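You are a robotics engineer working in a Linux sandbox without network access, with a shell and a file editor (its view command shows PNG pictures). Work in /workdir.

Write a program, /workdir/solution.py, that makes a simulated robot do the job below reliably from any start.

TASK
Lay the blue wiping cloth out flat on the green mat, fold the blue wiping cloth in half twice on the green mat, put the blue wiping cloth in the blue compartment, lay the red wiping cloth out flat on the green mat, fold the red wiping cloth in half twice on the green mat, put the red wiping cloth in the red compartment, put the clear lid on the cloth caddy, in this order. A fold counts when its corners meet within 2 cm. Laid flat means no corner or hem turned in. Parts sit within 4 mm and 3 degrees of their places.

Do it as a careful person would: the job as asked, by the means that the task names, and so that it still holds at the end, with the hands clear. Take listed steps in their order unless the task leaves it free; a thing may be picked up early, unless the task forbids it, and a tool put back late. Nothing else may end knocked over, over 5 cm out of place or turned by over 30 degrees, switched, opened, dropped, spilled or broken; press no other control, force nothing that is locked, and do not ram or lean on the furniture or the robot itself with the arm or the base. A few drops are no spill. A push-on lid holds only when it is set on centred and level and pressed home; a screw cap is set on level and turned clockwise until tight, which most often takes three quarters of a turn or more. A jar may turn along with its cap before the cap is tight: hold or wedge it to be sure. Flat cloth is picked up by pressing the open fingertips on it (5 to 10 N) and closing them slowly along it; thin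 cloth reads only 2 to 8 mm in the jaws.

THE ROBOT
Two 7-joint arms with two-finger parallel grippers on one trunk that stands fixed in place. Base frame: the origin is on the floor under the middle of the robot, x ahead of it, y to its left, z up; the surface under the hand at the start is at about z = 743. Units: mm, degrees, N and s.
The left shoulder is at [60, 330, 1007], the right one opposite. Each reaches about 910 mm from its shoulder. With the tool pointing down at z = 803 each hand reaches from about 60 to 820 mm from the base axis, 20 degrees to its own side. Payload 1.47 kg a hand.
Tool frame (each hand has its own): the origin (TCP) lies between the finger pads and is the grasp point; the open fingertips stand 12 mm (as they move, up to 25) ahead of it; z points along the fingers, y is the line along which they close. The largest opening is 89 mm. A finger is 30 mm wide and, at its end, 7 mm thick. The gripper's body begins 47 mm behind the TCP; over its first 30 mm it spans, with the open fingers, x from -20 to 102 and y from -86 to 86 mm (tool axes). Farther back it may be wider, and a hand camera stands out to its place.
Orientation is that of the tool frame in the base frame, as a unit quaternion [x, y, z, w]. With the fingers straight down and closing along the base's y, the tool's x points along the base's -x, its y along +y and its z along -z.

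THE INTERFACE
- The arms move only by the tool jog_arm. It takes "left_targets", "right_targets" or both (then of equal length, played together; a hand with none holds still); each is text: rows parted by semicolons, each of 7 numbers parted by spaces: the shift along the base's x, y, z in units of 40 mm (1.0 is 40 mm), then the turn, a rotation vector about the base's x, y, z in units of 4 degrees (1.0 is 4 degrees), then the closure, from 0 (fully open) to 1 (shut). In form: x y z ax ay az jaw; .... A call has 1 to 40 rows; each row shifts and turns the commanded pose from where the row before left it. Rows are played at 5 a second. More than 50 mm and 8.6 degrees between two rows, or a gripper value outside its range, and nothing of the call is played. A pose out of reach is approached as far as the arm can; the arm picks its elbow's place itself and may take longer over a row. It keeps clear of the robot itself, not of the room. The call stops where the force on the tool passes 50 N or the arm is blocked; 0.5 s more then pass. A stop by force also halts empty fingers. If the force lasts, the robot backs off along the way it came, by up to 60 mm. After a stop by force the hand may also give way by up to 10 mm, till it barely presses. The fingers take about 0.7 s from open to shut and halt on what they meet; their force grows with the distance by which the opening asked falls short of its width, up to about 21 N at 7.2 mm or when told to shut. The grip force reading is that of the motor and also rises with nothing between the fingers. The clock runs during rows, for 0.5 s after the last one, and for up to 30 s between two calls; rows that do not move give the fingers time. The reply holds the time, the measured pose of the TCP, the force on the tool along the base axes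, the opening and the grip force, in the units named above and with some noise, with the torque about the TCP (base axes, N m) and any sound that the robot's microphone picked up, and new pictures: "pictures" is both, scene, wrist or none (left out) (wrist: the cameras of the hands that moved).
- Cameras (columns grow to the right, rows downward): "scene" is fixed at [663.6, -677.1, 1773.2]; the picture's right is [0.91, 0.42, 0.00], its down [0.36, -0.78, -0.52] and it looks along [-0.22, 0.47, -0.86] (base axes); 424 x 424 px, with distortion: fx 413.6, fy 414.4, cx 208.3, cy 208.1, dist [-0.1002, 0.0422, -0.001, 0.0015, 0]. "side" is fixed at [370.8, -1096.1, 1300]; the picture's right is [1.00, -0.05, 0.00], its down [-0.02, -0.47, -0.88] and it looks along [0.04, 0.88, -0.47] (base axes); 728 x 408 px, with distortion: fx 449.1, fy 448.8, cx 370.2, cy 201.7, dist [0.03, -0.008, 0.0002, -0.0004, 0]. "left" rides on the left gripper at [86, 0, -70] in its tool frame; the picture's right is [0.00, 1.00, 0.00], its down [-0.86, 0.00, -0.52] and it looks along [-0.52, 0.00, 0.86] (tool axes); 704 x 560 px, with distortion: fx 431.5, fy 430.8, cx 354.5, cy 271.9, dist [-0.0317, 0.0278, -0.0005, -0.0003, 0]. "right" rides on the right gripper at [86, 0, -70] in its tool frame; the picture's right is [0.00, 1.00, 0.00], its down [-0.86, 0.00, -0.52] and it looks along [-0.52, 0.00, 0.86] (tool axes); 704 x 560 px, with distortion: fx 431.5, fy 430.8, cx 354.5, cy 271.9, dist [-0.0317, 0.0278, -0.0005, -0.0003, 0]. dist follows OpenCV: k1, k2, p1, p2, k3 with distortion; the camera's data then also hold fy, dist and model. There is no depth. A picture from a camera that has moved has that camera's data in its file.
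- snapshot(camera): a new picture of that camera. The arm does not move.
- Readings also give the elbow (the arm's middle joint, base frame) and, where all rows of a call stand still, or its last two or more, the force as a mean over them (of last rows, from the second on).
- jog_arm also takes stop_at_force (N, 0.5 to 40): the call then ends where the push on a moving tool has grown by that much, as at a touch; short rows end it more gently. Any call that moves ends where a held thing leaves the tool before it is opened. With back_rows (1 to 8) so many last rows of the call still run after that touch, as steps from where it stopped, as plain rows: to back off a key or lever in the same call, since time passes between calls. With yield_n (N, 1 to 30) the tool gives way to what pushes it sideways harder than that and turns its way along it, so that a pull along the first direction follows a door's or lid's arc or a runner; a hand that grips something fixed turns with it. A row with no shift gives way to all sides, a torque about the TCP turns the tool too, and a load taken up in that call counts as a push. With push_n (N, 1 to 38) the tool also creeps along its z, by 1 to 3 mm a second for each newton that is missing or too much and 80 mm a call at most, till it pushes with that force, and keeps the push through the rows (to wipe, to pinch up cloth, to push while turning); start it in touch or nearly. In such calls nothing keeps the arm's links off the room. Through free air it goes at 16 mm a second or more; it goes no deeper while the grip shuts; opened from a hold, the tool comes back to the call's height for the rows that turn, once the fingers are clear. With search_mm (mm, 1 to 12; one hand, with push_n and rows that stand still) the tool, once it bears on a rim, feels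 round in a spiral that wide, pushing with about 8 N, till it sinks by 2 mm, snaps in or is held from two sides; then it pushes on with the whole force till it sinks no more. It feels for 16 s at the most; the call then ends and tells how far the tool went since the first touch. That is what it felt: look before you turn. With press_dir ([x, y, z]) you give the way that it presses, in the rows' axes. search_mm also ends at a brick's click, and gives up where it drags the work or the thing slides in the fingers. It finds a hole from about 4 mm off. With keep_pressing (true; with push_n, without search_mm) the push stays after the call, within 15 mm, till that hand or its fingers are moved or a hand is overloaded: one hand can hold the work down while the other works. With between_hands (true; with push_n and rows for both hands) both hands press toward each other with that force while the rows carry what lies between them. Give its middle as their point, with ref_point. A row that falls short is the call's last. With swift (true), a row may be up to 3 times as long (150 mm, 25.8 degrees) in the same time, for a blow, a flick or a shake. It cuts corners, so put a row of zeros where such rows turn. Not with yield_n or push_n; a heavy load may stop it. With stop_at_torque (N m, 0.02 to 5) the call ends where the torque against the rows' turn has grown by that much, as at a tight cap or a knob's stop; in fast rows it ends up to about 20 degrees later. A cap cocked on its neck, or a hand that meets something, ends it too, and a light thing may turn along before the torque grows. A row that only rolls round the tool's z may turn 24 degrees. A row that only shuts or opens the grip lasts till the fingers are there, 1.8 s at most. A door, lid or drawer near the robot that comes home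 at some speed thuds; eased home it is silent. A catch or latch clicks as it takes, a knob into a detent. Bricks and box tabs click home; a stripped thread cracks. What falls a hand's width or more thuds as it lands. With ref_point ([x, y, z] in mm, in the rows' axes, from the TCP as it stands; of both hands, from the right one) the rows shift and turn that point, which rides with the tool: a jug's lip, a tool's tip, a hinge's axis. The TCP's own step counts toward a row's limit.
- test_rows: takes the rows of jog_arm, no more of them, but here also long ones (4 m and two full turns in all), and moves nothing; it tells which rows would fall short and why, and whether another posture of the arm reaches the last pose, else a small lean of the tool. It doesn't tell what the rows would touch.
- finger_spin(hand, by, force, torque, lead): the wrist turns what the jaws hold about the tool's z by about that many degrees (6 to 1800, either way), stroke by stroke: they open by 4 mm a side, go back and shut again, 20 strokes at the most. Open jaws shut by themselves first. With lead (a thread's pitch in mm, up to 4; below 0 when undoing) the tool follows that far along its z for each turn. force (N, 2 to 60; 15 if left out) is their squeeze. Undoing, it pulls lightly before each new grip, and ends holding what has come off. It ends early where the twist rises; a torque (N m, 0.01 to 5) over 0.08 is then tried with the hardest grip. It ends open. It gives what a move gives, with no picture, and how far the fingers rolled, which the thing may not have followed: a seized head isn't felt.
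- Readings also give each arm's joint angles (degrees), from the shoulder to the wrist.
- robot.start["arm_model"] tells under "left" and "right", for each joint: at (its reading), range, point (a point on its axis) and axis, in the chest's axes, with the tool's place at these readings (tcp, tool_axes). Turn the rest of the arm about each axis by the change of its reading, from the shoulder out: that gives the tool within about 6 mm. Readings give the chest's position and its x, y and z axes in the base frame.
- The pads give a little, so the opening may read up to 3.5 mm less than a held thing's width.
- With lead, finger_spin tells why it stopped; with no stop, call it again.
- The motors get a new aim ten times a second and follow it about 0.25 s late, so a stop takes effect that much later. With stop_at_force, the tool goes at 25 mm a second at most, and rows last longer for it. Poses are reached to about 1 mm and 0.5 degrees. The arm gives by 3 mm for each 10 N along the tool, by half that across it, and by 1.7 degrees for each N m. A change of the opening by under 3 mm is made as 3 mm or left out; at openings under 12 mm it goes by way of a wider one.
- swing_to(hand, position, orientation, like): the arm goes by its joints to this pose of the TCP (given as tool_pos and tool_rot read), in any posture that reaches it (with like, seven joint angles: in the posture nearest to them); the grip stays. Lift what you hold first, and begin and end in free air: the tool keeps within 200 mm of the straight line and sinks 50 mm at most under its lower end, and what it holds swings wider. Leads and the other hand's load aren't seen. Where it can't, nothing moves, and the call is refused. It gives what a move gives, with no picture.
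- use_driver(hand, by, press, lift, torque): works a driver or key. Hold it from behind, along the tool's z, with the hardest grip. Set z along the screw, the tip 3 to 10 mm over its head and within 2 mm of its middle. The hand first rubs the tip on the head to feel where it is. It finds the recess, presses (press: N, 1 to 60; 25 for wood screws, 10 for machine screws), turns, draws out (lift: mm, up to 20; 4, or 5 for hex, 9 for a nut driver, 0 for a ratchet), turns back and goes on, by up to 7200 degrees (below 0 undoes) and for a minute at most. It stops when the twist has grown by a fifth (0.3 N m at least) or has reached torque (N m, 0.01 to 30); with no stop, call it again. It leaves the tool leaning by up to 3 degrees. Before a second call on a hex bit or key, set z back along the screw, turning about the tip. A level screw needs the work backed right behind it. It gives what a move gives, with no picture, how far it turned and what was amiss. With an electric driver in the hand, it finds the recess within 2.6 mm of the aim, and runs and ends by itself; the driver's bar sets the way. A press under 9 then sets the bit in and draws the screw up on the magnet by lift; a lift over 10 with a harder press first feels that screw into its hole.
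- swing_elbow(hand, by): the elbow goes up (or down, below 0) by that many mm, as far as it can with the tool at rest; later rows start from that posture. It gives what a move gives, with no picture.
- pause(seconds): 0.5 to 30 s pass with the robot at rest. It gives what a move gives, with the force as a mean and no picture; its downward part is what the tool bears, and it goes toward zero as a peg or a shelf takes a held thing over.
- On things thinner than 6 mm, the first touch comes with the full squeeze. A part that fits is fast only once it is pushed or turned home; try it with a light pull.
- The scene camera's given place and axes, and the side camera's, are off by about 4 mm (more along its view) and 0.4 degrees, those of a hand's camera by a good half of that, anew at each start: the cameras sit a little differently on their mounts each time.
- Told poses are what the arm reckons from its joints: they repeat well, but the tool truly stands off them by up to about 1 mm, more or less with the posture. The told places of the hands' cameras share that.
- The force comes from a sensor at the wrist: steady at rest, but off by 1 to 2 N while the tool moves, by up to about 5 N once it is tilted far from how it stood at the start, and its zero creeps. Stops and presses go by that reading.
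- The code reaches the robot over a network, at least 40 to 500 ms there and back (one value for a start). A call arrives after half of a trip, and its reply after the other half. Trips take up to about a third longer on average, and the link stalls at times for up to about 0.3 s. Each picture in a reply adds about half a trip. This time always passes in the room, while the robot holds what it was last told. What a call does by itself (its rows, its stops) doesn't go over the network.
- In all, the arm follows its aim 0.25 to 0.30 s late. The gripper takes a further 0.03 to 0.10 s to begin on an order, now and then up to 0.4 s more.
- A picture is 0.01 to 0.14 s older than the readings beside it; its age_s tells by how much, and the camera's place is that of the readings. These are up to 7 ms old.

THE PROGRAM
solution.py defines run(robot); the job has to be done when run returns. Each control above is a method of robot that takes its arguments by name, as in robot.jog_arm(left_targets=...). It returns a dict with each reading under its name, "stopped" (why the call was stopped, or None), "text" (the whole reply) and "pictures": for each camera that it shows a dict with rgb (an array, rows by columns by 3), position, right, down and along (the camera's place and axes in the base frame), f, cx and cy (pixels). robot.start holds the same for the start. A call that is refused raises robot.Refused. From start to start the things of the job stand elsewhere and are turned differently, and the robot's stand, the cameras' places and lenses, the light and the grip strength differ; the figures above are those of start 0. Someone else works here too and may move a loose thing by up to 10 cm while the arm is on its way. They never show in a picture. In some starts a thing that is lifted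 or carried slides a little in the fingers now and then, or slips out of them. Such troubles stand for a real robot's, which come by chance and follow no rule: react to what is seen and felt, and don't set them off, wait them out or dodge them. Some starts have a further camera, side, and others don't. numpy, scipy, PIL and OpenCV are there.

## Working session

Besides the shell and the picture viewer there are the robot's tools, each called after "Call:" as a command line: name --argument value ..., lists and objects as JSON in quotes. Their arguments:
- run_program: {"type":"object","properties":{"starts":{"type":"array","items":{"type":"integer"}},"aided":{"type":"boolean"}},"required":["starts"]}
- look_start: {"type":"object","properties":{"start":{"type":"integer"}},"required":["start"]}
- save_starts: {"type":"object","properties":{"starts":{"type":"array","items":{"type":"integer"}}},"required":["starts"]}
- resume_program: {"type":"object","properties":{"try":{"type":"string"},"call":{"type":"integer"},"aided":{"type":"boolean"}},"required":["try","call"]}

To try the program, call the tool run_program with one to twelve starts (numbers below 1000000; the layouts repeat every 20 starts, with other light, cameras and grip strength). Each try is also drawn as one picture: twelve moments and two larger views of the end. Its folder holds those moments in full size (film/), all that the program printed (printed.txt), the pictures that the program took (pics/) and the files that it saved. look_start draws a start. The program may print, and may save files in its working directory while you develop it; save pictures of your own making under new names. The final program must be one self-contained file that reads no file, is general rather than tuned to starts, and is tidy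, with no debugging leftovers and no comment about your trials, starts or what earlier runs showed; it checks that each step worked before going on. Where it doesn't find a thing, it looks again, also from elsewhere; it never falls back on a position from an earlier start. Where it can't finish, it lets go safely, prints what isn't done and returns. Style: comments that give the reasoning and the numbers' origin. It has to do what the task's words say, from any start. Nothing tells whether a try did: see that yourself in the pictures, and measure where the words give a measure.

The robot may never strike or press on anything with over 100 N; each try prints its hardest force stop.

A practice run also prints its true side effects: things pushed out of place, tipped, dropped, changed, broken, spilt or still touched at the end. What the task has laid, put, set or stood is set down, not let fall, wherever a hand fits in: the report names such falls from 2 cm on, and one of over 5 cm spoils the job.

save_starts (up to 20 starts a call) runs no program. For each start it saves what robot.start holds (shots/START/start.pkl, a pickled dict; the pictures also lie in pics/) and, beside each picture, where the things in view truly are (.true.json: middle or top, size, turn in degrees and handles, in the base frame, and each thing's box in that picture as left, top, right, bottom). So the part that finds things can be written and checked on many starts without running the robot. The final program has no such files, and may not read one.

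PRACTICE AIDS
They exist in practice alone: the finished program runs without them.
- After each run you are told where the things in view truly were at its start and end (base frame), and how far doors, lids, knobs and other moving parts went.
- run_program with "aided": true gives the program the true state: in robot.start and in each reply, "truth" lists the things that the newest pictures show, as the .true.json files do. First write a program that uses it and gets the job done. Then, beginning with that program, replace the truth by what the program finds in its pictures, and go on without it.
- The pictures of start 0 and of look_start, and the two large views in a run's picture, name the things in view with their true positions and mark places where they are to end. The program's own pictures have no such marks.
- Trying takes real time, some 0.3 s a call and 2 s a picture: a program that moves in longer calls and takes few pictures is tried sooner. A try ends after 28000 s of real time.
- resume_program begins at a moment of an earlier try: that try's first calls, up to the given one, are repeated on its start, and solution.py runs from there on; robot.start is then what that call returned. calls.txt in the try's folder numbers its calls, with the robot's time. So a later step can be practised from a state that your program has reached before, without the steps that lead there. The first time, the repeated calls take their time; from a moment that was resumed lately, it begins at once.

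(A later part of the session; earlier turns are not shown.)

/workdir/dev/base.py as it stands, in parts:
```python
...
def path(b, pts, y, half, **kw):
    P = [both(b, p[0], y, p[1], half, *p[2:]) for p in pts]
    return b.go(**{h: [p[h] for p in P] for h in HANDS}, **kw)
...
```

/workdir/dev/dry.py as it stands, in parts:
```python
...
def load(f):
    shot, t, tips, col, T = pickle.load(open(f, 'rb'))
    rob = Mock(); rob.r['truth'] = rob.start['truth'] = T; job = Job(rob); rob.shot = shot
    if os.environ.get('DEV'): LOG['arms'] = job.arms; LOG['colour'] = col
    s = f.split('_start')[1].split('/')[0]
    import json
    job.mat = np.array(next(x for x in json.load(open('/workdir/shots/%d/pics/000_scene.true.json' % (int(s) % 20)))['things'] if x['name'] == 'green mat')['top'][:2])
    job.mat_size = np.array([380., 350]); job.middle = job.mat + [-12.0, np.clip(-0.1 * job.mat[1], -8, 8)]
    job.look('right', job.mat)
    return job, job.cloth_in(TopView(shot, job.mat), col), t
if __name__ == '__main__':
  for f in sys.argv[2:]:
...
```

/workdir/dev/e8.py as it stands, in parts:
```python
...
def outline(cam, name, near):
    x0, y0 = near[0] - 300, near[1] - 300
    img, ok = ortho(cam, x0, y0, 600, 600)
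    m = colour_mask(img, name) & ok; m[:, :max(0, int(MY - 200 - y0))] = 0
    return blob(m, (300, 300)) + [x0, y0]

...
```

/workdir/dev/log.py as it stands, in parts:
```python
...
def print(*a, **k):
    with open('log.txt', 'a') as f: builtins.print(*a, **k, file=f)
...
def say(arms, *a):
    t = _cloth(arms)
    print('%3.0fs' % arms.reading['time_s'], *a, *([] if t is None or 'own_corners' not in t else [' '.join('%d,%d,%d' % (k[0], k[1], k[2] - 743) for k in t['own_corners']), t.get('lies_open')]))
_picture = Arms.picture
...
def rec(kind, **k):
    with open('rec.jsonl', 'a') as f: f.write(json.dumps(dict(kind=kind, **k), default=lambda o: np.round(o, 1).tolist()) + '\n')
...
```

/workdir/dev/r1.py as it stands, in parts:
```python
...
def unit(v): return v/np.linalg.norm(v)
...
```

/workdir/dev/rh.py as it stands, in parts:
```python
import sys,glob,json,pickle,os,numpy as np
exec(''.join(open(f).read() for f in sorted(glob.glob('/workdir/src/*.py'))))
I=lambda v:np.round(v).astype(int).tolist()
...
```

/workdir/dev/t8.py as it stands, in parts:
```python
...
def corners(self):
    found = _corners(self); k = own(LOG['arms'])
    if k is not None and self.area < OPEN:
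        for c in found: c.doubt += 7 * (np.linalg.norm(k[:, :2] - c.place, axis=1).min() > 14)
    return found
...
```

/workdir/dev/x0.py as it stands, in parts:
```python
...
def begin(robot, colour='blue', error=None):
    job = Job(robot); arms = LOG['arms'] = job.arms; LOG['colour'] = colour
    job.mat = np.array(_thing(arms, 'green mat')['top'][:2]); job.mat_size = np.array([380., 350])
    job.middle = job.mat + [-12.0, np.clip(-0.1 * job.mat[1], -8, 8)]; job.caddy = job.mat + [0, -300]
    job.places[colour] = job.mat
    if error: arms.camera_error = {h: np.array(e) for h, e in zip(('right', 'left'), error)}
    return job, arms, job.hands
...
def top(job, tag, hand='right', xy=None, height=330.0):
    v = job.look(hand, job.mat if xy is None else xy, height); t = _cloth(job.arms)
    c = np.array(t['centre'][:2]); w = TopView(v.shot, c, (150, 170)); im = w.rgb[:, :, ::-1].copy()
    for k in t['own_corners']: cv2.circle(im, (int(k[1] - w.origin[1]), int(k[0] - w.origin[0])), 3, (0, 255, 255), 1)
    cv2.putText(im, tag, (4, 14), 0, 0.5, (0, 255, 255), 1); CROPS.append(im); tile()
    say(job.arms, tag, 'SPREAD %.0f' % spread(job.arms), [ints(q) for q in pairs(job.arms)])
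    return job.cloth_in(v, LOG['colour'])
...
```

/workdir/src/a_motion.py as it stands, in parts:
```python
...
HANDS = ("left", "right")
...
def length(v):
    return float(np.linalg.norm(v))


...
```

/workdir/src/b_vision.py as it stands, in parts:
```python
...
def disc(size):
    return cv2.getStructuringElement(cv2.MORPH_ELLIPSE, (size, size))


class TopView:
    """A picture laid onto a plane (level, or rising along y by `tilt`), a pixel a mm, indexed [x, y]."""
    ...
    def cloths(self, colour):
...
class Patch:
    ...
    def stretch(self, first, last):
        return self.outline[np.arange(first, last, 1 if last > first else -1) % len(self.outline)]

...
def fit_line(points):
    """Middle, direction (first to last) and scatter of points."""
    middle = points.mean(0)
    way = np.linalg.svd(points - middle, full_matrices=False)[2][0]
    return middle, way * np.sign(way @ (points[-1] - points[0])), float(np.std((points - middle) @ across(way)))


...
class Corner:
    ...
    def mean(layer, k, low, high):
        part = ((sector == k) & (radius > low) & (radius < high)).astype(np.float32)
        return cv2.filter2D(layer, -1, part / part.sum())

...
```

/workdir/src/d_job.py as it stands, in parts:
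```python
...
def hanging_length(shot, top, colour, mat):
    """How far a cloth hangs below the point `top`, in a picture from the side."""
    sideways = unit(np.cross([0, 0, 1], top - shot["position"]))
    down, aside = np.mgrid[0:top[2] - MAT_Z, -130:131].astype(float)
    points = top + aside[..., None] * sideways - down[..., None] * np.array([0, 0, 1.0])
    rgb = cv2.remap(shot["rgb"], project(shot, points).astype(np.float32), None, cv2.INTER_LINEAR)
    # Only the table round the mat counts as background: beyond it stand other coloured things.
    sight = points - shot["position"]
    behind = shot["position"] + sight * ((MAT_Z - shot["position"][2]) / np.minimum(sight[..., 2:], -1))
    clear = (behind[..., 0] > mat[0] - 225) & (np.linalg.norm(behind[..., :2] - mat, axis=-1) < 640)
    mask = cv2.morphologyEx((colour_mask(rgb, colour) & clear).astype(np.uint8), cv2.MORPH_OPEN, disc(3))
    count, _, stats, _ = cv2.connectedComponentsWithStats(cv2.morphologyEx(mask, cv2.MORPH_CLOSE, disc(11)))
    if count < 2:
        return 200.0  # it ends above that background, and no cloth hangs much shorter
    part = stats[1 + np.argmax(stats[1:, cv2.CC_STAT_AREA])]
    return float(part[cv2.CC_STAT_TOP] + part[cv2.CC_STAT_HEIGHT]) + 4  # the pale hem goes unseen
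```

```bash
cd /workdir; cat > dev/cs.py <<'E'
"corner dataset: pictures of a cloth that is not flat, with truth"
import sys, glob, pickle, os, json
exec(''.join(open(f).read() for f in sorted(glob.glob('/workdir/src/*.py'))))
MATS = {s: np.array(next(x for x in json.load(open('/workdir/shots/%d/pics/000_scene.true.json' % s))['things'] if x['name'] == 'green mat')['top'][:2]) for s in range(20)}
def cases(runs):
    for f in sorted(sum([glob.glob('/workdir/runs/%s_*/k_*.pkl' % r) for r in runs], [])):
        d = pickle.load(open(f, 'rb'))
        shot, t, tips, col = d[:4]
        if not t or 'own_corners' not in t or shot['along'][2] > -0.8 or t['top_z'] > 830: continue
        k = np.array(t['own_corners']); mat = MATS[int(f.split('_start')[1].split('/')[0]) % 20]
        c = shot['position'][:2] + shot['along'][:2] * (743 - shot['position'][2]) / shot['along'][2]
        if length(c - t['centre'][:2]) > 220 or t['centre'][1] < mat[1] - 200: continue
        yield f, shot, t, tips, col, k, mat, c
if __name__ == '__main__':
    out = []
    for f, shot, t, tips, col, k, mat, c in cases(sys.argv[1:]):
        if t['lies_open'] > 0.85: continue
        held = [h for h in HANDS if tips[h][2] < 765]
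        g = f.replace('k_', 'p_')
        if not os.path.exists(g): continue
        P = [p for p in TopView(shot, c).cloths(col) if p.area > 6000]
        if not P: continue
        P = min(P, key=lambda p: length(p.centre - t['centre'][:2]))
        if len(pickle.load(open(g, 'rb'))) > 1: continue
        C = [(q.doubt, np.linalg.norm(k[:, :2] - q.place, axis=1).min(), min([length(q.place - tips[h][:2]) for h in held] or [0])) for q in P.corners()]
        out.append((f, held, t['lies_open'], C))
    pickle.dump(out, open('/tmp/cs.pkl', 'wb'))
    for name, sel in (('free', lambda o: not o[1]), ('held', lambda o: o[1])):
        S = [o for o in out if sel(o) and o[3]]
        for w in (0, 0.01, 0.02, 0.04, 0.08, 1):
            ok = [min([c for c in o[3] if not o[1] or c[2] > 110] or [(0, 99, 0)], key=lambda c: c[0] - w * c[2])[1] < 16 for o in S]
            print(name, len(S), 'any', np.mean([any(c[1] < 16 for c in o[3]) for o in S]).round(2), 'w', w, 'top1', np.mean(ok).round(2))
            if name == 'free': break
E
time python3 dev/cs.py 018 020 023 026 027 028
```

```text
free 261 any 0.89 w 0 top1 0.49
held 289 any 0.86 w 0 top1 0.66
held 289 any 0.86 w 0.01 top1 0.67
held 289 any 0.86 w 0.02 top1 0.67
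held 289 any 0.86 w 0.04 top1 0.69
held 289 any 0.86 w 0.08 top1 0.69
held 289 any 0.86 w 1 top1 0.67
real	1m29.076s
user	1m17.944s
sys	0m11.200s
```

```bash
cd /workdir; python3 - <<'E' > /tmp/l.txt
import pickle,random
o=pickle.load(open('/tmp/cs.pkl','rb')); random.seed(1)
S=[x for x in o if not x[1] and x[3] and ('/028' in x[0] or '/027' in x[0]) and 'start4/' not in x[0]]
random.shuffle(S); print(*[x[0] for x in S[:12]])
E
R=170 python3 dev/show.py 4 400 $(cat /tmp/l.txt)
```

```text
(no output)
```

View /workdir/t.png

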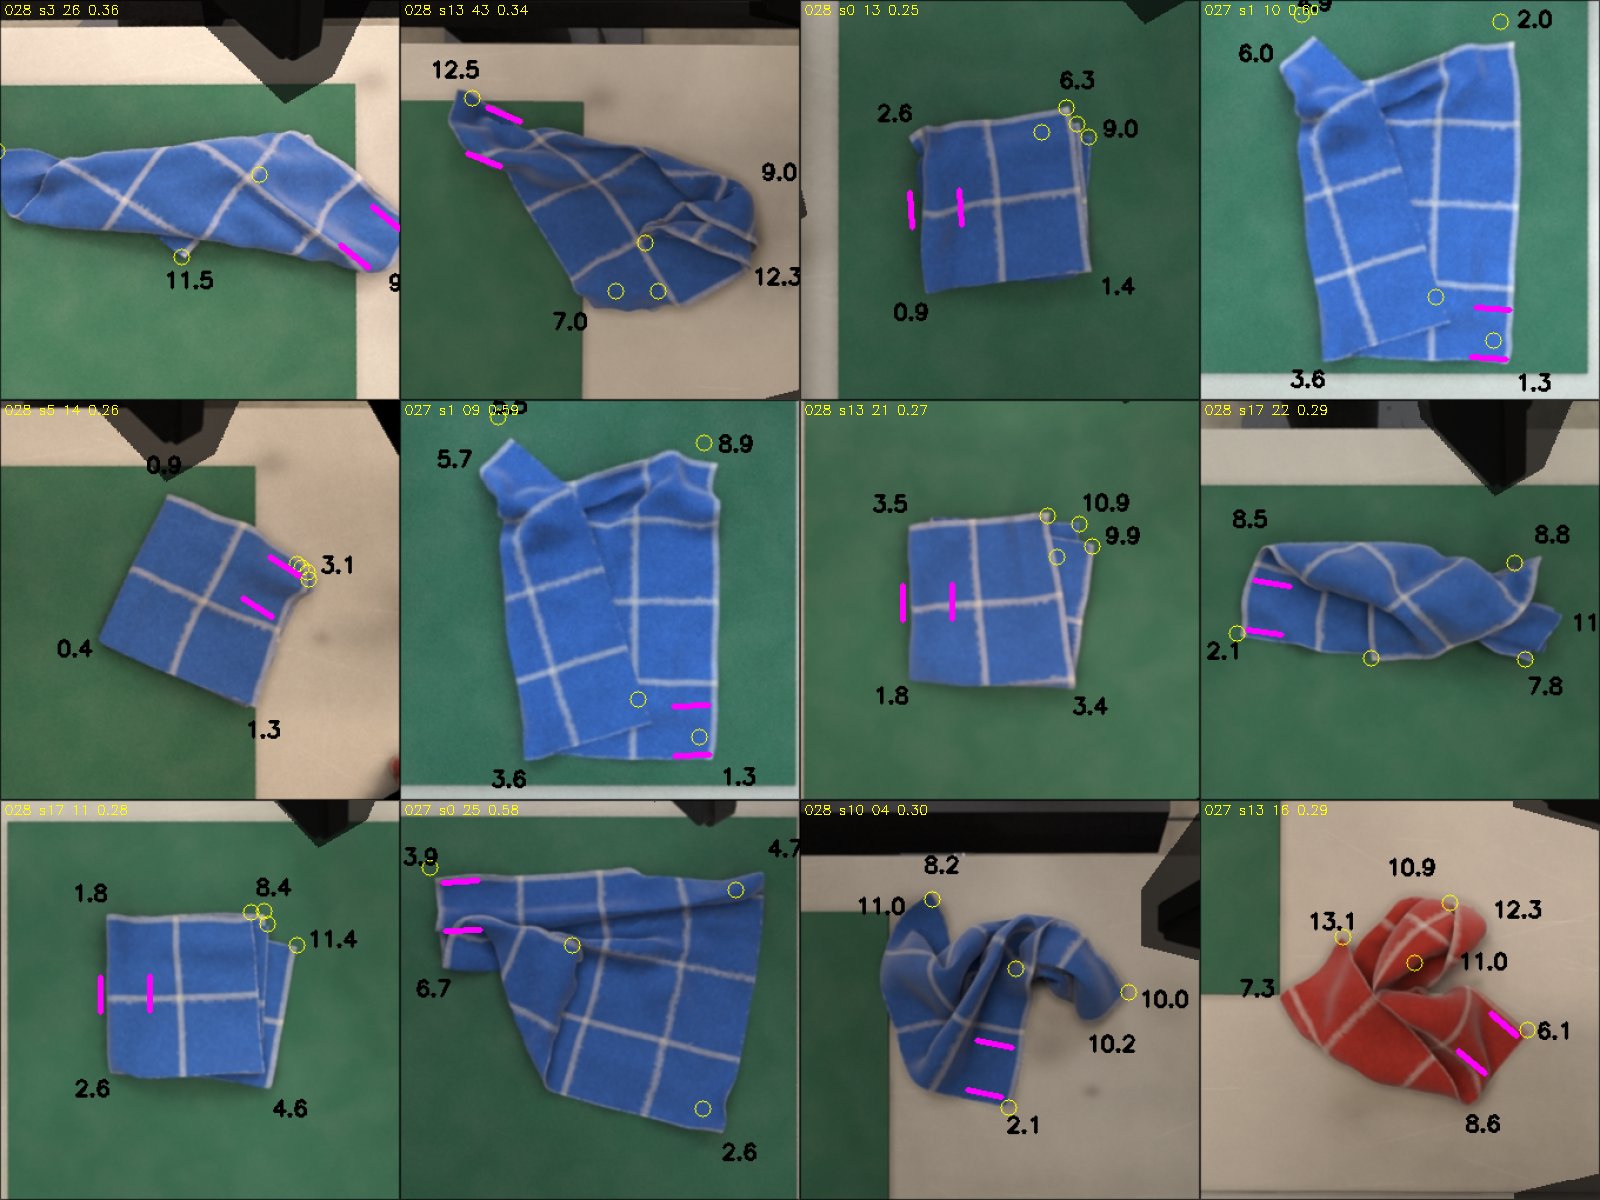

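```bash
cd /workdir; python3 - <<'E' > /tmp/l.txt
import pickle,random,sys,numpy as np
o=pickle.load(open('/tmp/cs.pkl','rb')); random.seed(1)
o=[x for x in o if '/027' not in x[0] and '028_start4/' not in x[0] and x[3]]
best=lambda x,w=0:min([c for c in x[3] if not x[1] or c[2]>110] or [(0,99,0)],key=lambda c:c[0]-w*c[2])
for name,S in (('first',[x for x in o if not x[1] and int(x[0][-6:-4])<6]),('later',[x for x in o if not x[1] and int(x[0][-6:-4])>=6]),('heldL',[x for x in o if x[1]==['left']]),('heldR',[x for x in o if x[1]==['right']])):
    print(name,len(S),'any',np.mean([any(c[1]<16 for c in x[3]) for x in S]).round(2),[(w,np.mean([best(x,w)[1]<16 for x in S]).round(2)) for w in (0,.02,.05,.1,1)],file=sys.stderr)
S=[x for x in o if x[1] and best(x,.04)[1]>=16 and x[0].split('/')[-2][:3] in ('028','026')]
random.shuffle(S); print(*[x[0] for x in S[:12]])
E
R=230 python3 dev/show.py 4 400 $(cat /tmp/l.txt)
```

```text
first 58 any 1.0 [(0, np.float64(0.67)), (0.02, np.float64(0.67)), (0.05, np.float64(0.67)), (0.1, np.float64(0.67)), (1, np.float64(0.67))]
later 108 any 0.96 [(0, np.float64(0.49)), (0.02, np.float64(0.49)), (0.05, np.float64(0.49)), (0.1, np.float64(0.49)), (1, np.float64(0.49))]
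heldL 133 any 0.85 [(0, np.float64(0.6)), (0.02, np.float64(0.6)), (0.05, np.float64(0.63)), (0.1, np.float64(0.66)), (1, np.float64(0.71))]
heldR 96 any 0.93 [(0, np.float64(0.82)), (0.02, np.float64(0.83)), (0.05, np.float64(0.84)), (0.1, np.float64(0.77)), (1, np.float64(0.7))]
```

View /workdir/t.png

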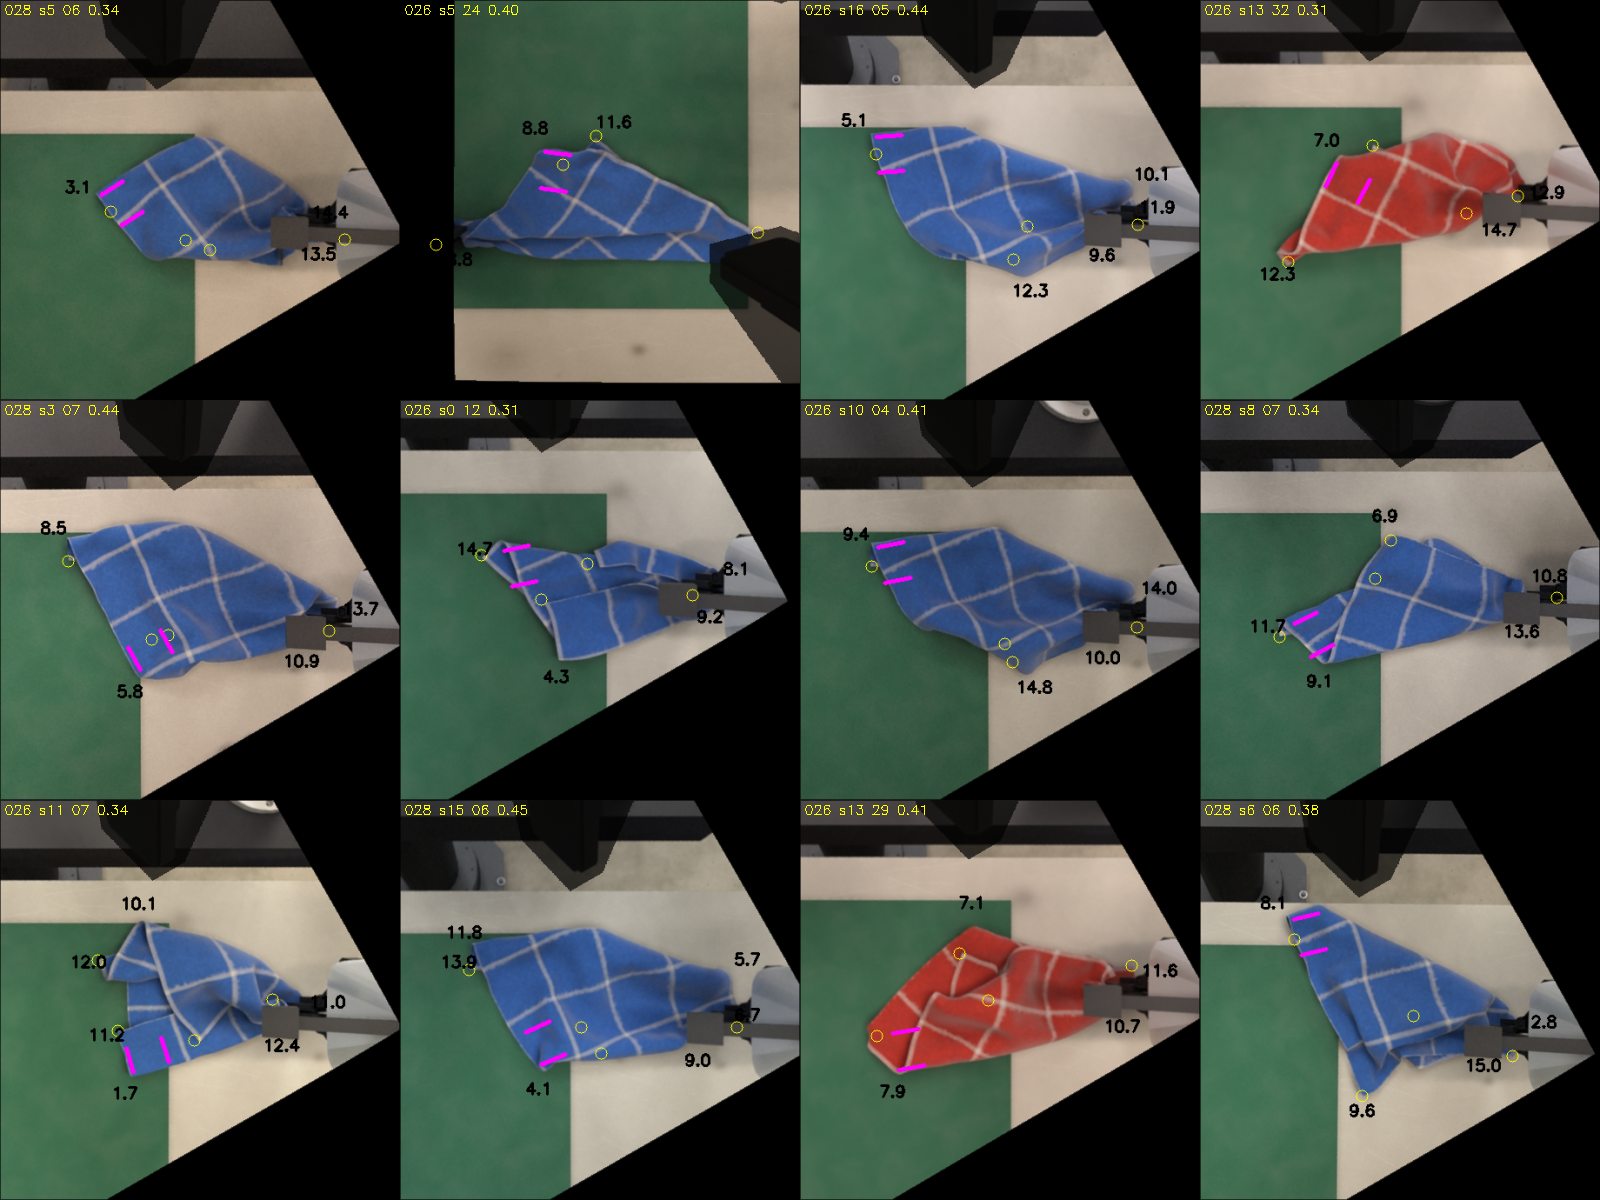

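```bash
cd /workdir; cat > dev/cs2.py <<'E'
exec(open('/workdir/dev/cs.py').read().split("if __name__")[0])
def stripes(P):
    v = P.view
    rise = v.greyness - cv2.morphologyEx(v.greyness, cv2.MORPH_OPEN, disc(13))
    return rise
out = []
for f, shot, t, tips, col, k, mat, c in cases(sys.argv[2:]):
    if t['lies_open'] > 0.8 or '028_start4/' in f: continue
    if np.linalg.norm(k[:, None] - k, axis=2).max() < 90: continue
    held = [h for h in HANDS if tips[h][2] < 765]
    if len(held) > 1: continue
    P = [p for p in TopView(shot, c).cloths(col) if p.area > 6000]
    if not P: continue
    P = min(P, key=lambda p: length(p.centre - t['centre'][:2]))
    v = P.view; rise = stripes(P); inner = cv2.erode(P.mask, disc(15)) & cv2.erode(v.seen, disc(9))
    light = cv2.GaussianBlur(np.log(v.rgb.astype(np.float32).max(2) + 10), (0, 0), 1.2)
    dark = cv2.morphologyEx(light, cv2.MORPH_CLOSE, disc(15)) - light
    pts = np.argwhere(inner); R = rise[inner > 0]; D = dark[inner > 0]; L = light[inner > 0]
    rows = []
    for q in P.corners():
        d = np.linalg.norm(pts + v.origin - q.place, axis=1)
        clear = [min(70, np.sort(d[R > th])[15]) if (R > th).sum() > 15 else 70 for th in (0.08, 0.13, 0.2)]
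        near = d < 55
        if near.sum() < 20: near = d <= np.sort(d)[20]
        ra, rb = (fit_line(P.stretch(q.index + 6 * s, q.index + 48 * s))[2] for s in (1, -1))
        far = length(q.place - (tips[held[0]][:2] if held else P.centre))
        rows.append(dict(err=np.linalg.norm(k[:, :2] - q.place, axis=1).min(), doubt=q.doubt, ang=q.angle, rough=ra + rb, blunt=q.blunt, st=q.stripes, clear=clear, dark=D[near].mean(), shade=L[near].std(), dim=np.median(L) - np.median(L[near]), far=far, fill=near.sum(), sharp=np.degrees(np.arccos(unit(P.outline[(q.index + 10) % len(P.outline)] - P.outline[q.index]) @ unit(P.outline[q.index - 10] - P.outline[q.index])))))
    out.append((f, held, t['lies_open'], rows))
pickle.dump(out, open(sys.argv[1], 'wb'))
E
python3 dev/cs2.py /tmp/a.pkl 017 018 020 023 & python3 dev/cs2.py /tmp/b.pkl 024 025 026 028; wait
cat > dev/cs3.py <<'E'
import pickle, numpy as np, sys
from scipy.optimize import minimize
o = pickle.load(open('/tmp/a.pkl','rb')) + pickle.load(open('/tmp/b.pkl','rb'))
F = dict(doubt=lambda r: r['doubt'], ang=lambda r: abs(r['ang'] - 85), blunt_ang=lambda r: max(0, r['ang'] - 90), rough=lambda r: r['rough'], blunt=lambda r: min(r['blunt'], 15),
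  st=lambda r: sum(1.5 if s is None else min(abs(s - 68) / 10, 3.0) for s in r['st']), c0=lambda r: r['clear'][0], c1=lambda r: r['clear'][1], c2=lambda r: r['clear'][2],
  dark=lambda r: r['dark'] * 100, shade=lambda r: r['shade'] * 10, dim=lambda r: r['dim'] * 10, far=lambda r: r['far'], fill=lambda r: r['fill'] / 100, sharp=lambda r: r['sharp'])
def prep(S):
    S = [[r for r in x[3] if not x[1] or r['far'] > 110] for x in S]
    return [s for s in S if len(s) > 1 and min(r['err'] for r in s) < 30]
def fit(S, names):
    X = [np.array([[F[n](r) for n in names] for r in s]) for s in S]; Y = [np.array([np.clip((40 - r['err']) / 25, 0, 1) for r in s]) for s in S]
    sc = np.vstack(X).std(0)
    def loss(w):
        t = 0
        for x, y in zip(X, Y):
            e = np.exp(-(x - x.mean(0)) / sc @ w); t -= np.log((e @ y) / e.sum() + 0.02)
        return t / len(X) + 0.003 * w @ w
    r = minimize(loss, np.zeros(len(names))); w = r.x / sc
    return r.fun, w, np.mean([y[np.argmin(x @ w)] for x, y in zip(X, Y)])
for name, S in (('first', [x for x in o if not x[1] and int(x[0][-6:-4]) < 6]), ('free', [x for x in o if not x[1]]), ('heldL', [x for x in o if x[1] == ['left']]), ('heldR', [x for x in o if x[1] == ['right']])):
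    S = prep(S); print(name, len(S), 'doubt', np.round(fit(S, ['doubt'])[2], 2)); ch = []
    for _ in range(4):
        b = min(((fit(S, ch + [n]), n) for n in F if n not in ch), key=lambda t: t[0][0]); ch.append(b[1])
        print('   ', round(b[0][0], 3), round(b[0][2], 2), dict(zip(ch, b[0][1].round(3).tolist())))
E
time python3 dev/cs3.py
```

```text
first 85 doubt 0.76
    0.323 0.75 {'c0': -0.133}
    0.23 0.95 {'c0': -0.131, 'ang': 0.15}
    0.186 0.93 {'c0': -0.095, 'ang': 0.13, 'sharp': 0.076}
    0.139 0.97 {'c0': -0.159, 'ang': 0.077, 'sharp': 0.074, 'fill': -0.323}
free 311 doubt 0.72
    0.368 0.8 {'c1': -0.11}
    0.349 0.84 {'c1': -0.132, 'dim': -0.929}
    0.327 0.85 {'c1': -0.127, 'dim': -1.329, 'sharp': 0.035}
    0.311 0.84 {'c1': -0.064, 'dim': -1.536, 'sharp': 0.039, 'c2': -0.075}
heldL 128 doubt 0.72
    0.241 0.88 {'fill': 0.485}
    0.201 0.89 {'fill': 0.368, 'c0': -0.056}
    0.177 0.92 {'fill': 0.355, 'c0': -0.069, 'blunt': -0.274}
    0.168 0.91 {'fill': 0.29, 'c0': -0.071, 'blunt': -0.256, 'far': -0.013}
heldR 63 doubt 0.85
    0.108 0.9 {'c2': -0.112}
    0.082 0.95 {'c2': -0.105, 'sharp': 0.082}
    0.069 0.95 {'c2': -0.078, 'sharp': 0.081, 'st': 0.504}
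    0.055 0.98 {'c2': -0.089, 'sharp': 0.07, 'st': 0.747, 'rough': -0.633}
real	0m25.438s
user	0m25.339s
sys	0m0.093s
```

```bash
cd /workdir; cat > dev/cs4.py <<'E'
exec(open('/workdir/dev/cs3.py').read().split("for name, S in")[0])
for x in o:
    for r in x[3]: r['held'] = bool(x[1])
F['farh'] = lambda r: r['far'] * r['held']; F['farf'] = lambda r: r['far'] * (not r['held'])
G = {'first': [x for x in o if not x[1] and int(x[0][-6:-4]) < 6], 'free': [x for x in o if not x[1]], 'heldL': [x for x in o if x[1] == ['left']], 'heldR': [x for x in o if x[1] == ['right']]}
A = prep(G['first'] + G['free'] + 2 * G['heldL'] + 2 * G['heldR'])
def show(ch):
    l, w, acc = fit(A, ch)
    print(round(l, 3), dict(zip(ch, w.round(3).tolist())), {g: round(float(np.mean([np.clip((40 - min(s, key=lambda r: np.dot(w, [F[n](r) for n in ch]))['err']) / 25, 0, 1) for s in prep(S)])), 2) for g, S in G.items()})
for ch in (['c0'], ['c1'], ['c0', 'sharp'], ['c1', 'sharp'], ['c0', 'ang', 'sharp'], ['c0', 'ang', 'sharp', 'farh'], ['c0', 'ang', 'fill', 'farh'], ['c0', 'ang', 'sharp', 'farh', 'dim'], ['c0', 'c2', 'ang', 'sharp', 'farh', 'dim'], ['c1', 'ang', 'sharp', 'farh', 'dim'], ['c0', 'doubt', 'sharp', 'farh', 'dim'], list(F)): show(ch)
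E
time python3 dev/cs4.py
```

```text
0.319 {'c0': -0.1} {'first': 0.75, 'free': 0.78, 'heldL': 0.85, 'heldR': 0.91}
0.323 {'c1': -0.1} {'first': 0.79, 'free': 0.8, 'heldL': 0.83, 'heldR': 0.91}
0.303 {'c0': -0.088, 'sharp': 0.032} {'first': 0.81, 'free': 0.76, 'heldL': 0.86, 'heldR': 0.93}
0.301 {'c1': -0.088, 'sharp': 0.037} {'first': 0.86, 'free': 0.78, 'heldL': 0.86, 'heldR': 0.94}
0.301 {'c0': -0.082, 'ang': 0.012, 'sharp': 0.03} {'first': 0.82, 'free': 0.76, 'heldL': 0.85, 'heldR': 0.93}
0.287 {'c0': -0.082, 'ang': 0.008, 'sharp': 0.029, 'farh': -0.012} {'first': 0.8, 'free': 0.75, 'heldL': 0.88, 'heldR': 0.92}
0.287 {'c0': -0.078, 'ang': -0.001, 'fill': 0.127, 'farh': -0.009} {'first': 0.76, 'free': 0.78, 'heldL': 0.9, 'heldR': 0.91}
0.281 {'c0': -0.09, 'ang': 0.014, 'sharp': 0.033, 'farh': -0.011, 'dim': -0.685} {'first': 0.86, 'free': 0.81, 'heldL': 0.87, 'heldR': 0.92}
0.263 {'c0': -0.057, 'c2': -0.059, 'ang': -0.001, 'sharp': 0.037, 'farh': -0.012, 'dim': -0.787} {'first': 0.92, 'free': 0.84, 'heldL': 0.85, 'heldR': 0.94}
0.276 {'c1': -0.093, 'ang': 0.011, 'sharp': 0.038, 'farh': -0.013, 'dim': -0.641} {'first': 0.88, 'free': 0.83, 'heldL': 0.87, 'heldR': 0.93}
0.283 {'c0': -0.093, 'doubt': 0.022, 'sharp': 0.034, 'farh': -0.012, 'dim': -0.646} {'first': 0.86, 'free': 0.82, 'heldL': 0.87, 'heldR': 0.93}
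0.239 {'doubt': -0.002, 'ang': -0.014, 'blunt_ang': 0.022, 'rough': -0.18, 'blunt': -0.04, 'st': 0.159, 'c0': -0.03, 'c1': -0.039, 'c2': -0.046, 'dark': -0.323, 'shade': 1.298, 'dim': -0.796, 'far': -0.011, 'fill': 0.004, 'sharp': 0.032, 'farh': -0.006, 'farf': 0.007} {'first': 0.9, 'free': 0.86, 'heldL': 0.88, 'heldR': 0.93}
real	0m25.216s
user	0m25.139s
sys	0m0.047s
```

```bash
cd /workdir; grep -h -E "VARIANT|SPREAD" runs/03[4-7]_*/log.txt | cut -c1-200; grep -H "^R3" runs/02[3-8]_*/log.txt | cut -c1-200; python3 - <<'E'
import pickle,glob,cv2,numpy as np,json
fs=[sorted(glob.glob('runs/%s_start17/k_*.pkl'%r))[-1] for r in ('036','037')]
for f in sorted(glob.glob('runs/02[78]_*/rec.jsonl')):
    for l in open(f):
        r=json.loads(l)
        if r['kind']=='stow': fs.append(f.replace('rec.jsonl','k_%02d.pkl'%r['pic']))
print(fs)
ims=[pickle.load(open(f,'rb'))[0]['rgb'][:,72:632,::-1] for f in fs[:6]]
while len(ims)%3: ims.append(ims[0]*0)
cv2.imwrite('t.png',np.vstack([np.hstack(ims[i:i+3]) for i in range(0,len(ims),3)]))
E
```

```text
VARIANT diag=0
186s before SPREAD 26 384,136,1 390,158,1 386,162,2 385,154,5 0.27
217s end SPREAD 114 [[7, 2, -6], [-31, -35, 0]] 371,-159,2 413,-122,52 406,-124,58 340,-194,2 0.27
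VARIANT diag=1, w=40
186s before SPREAD 26 384,136,1 390,158,1 386,162,2 385,154,5 0.27
215s end SPREAD 54 [[26, -9, -32], [8, -19, -3]] 383,-126,56 393,-132,75 401,-151,72 409,-135,24 0.22
VARIANT deep=35, roll=6, roll1=6
186s before SPREAD 26 384,136,1 390,158,1 386,162,2 385,154,5 0.27
207s end SPREAD 18 [[-2, -2, -2], [-5, -8, -5]] 323,-152,2 324,-137,3 326,-135,5 328,-144,7 0.27
VARIANT deep=30, roll=25, roll1=-10, press=3
186s before SPREAD 26 384,136,1 390,158,1 386,162,2 385,154,5 0.27
209s end SPREAD 20 [[-4, -4, -2], [-6, -11, -5]] 325,-148,2 328,-133,3 332,-129,5 331,-137,7 0.26
runs/026_start0/log.txt:R3 w=40 press=14 out=2 38 [[-10, -6, -4], [8, 14, -1], [6, 12, 9], [-5, -22, -4]] [347, -260] {'name': 'blue wiping cloth', 'centre': [338.0, -267.0, 752.0], 'corners': [[284.0
runs/026_start11/log.txt:R3 w=60 press=8 out=2 31 [[14, -3, 0], [-5, -18, 0], [-11, 12, 0], [1, 8, 0]] [346, -261] {'name': 'blue wiping cloth', 'centre': [340.0, -263.0, 755.0], 'corners': [[293.0, -
runs/026_start12/log.txt:R3 w=40 press=8 out=10 73 [[10, 9, 4], [-32, -23, -12], [-8, 5, -4], [30, 9, 12]] [344, -162] {'name': 'blue wiping cloth', 'centre': [356.0, -157.0, 752.0], 'corners': [[397.
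runs/026_start13/log.txt:R3 w=40 press=14 out=2 46 [[-6, -1, -1], [-16, -22, -1], [12, 14, -1], [10, 10, 3]] [344, -260] {'name': 'blue wiping cloth', 'centre': [343.0, -257.0, 751.0], 'corners': [[28
runs/026_start16/log.txt:R3 w=40 press=8 out=10 77 [[-27, -2, -19], [-27, -16, -20], [35, 10, 19], [20, 8, 21]] [397, -212] {'name': 'blue wiping cloth', 'centre': [408.0, -194.0, 754.0], 'corners': [
runs/027_start13/log.txt:R3 w=50 out=6 press=12 roll=7 46 [[0, 2, -4], [-4, -20, 4], [-5, -4, 5], [9, 23, -4]] [352, -256]
runs/027_start14/log.txt:R3 w=75 out=2 press=12 roll=0 82 [[-5, -39, 5], [12, 41, -3], [-19, 16, -3], [11, -17, 2]] [346, -310]
runs/027_start14/log.txt:R3 w=75 out=2 press=12 roll=0 33 [[-8, 18, 2], [4, -10, -1], [-14, -3, -1], [18, -4, 0]] [527, -310]
runs/027_start5/log.txt:R3 w=64 out=8 press=12 roll=6 111 [[10, -7, 34], [-31, -20, -22], [-38, -6, -24], [59, 34, 12]] [343, -361]
runs/028_start5/log.txt:R3 deep=40 out=8 anchor=0 press=8 41 [[3, 12, 2], [-8, 8, -2], [-9, 7, -4], [13, -26, 4]] [343, -362]
['runs/036_start17/k_02.pkl', 'runs/037_start17/k_02.pkl', 'runs/027_start13/k_14.pkl', 'runs/027_start14/k_17.pkl', 'runs/027_start14/k_30.pkl', 'runs/027_start5/k_13.pkl', 'runs/028_start5/k_24.pkl']
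```

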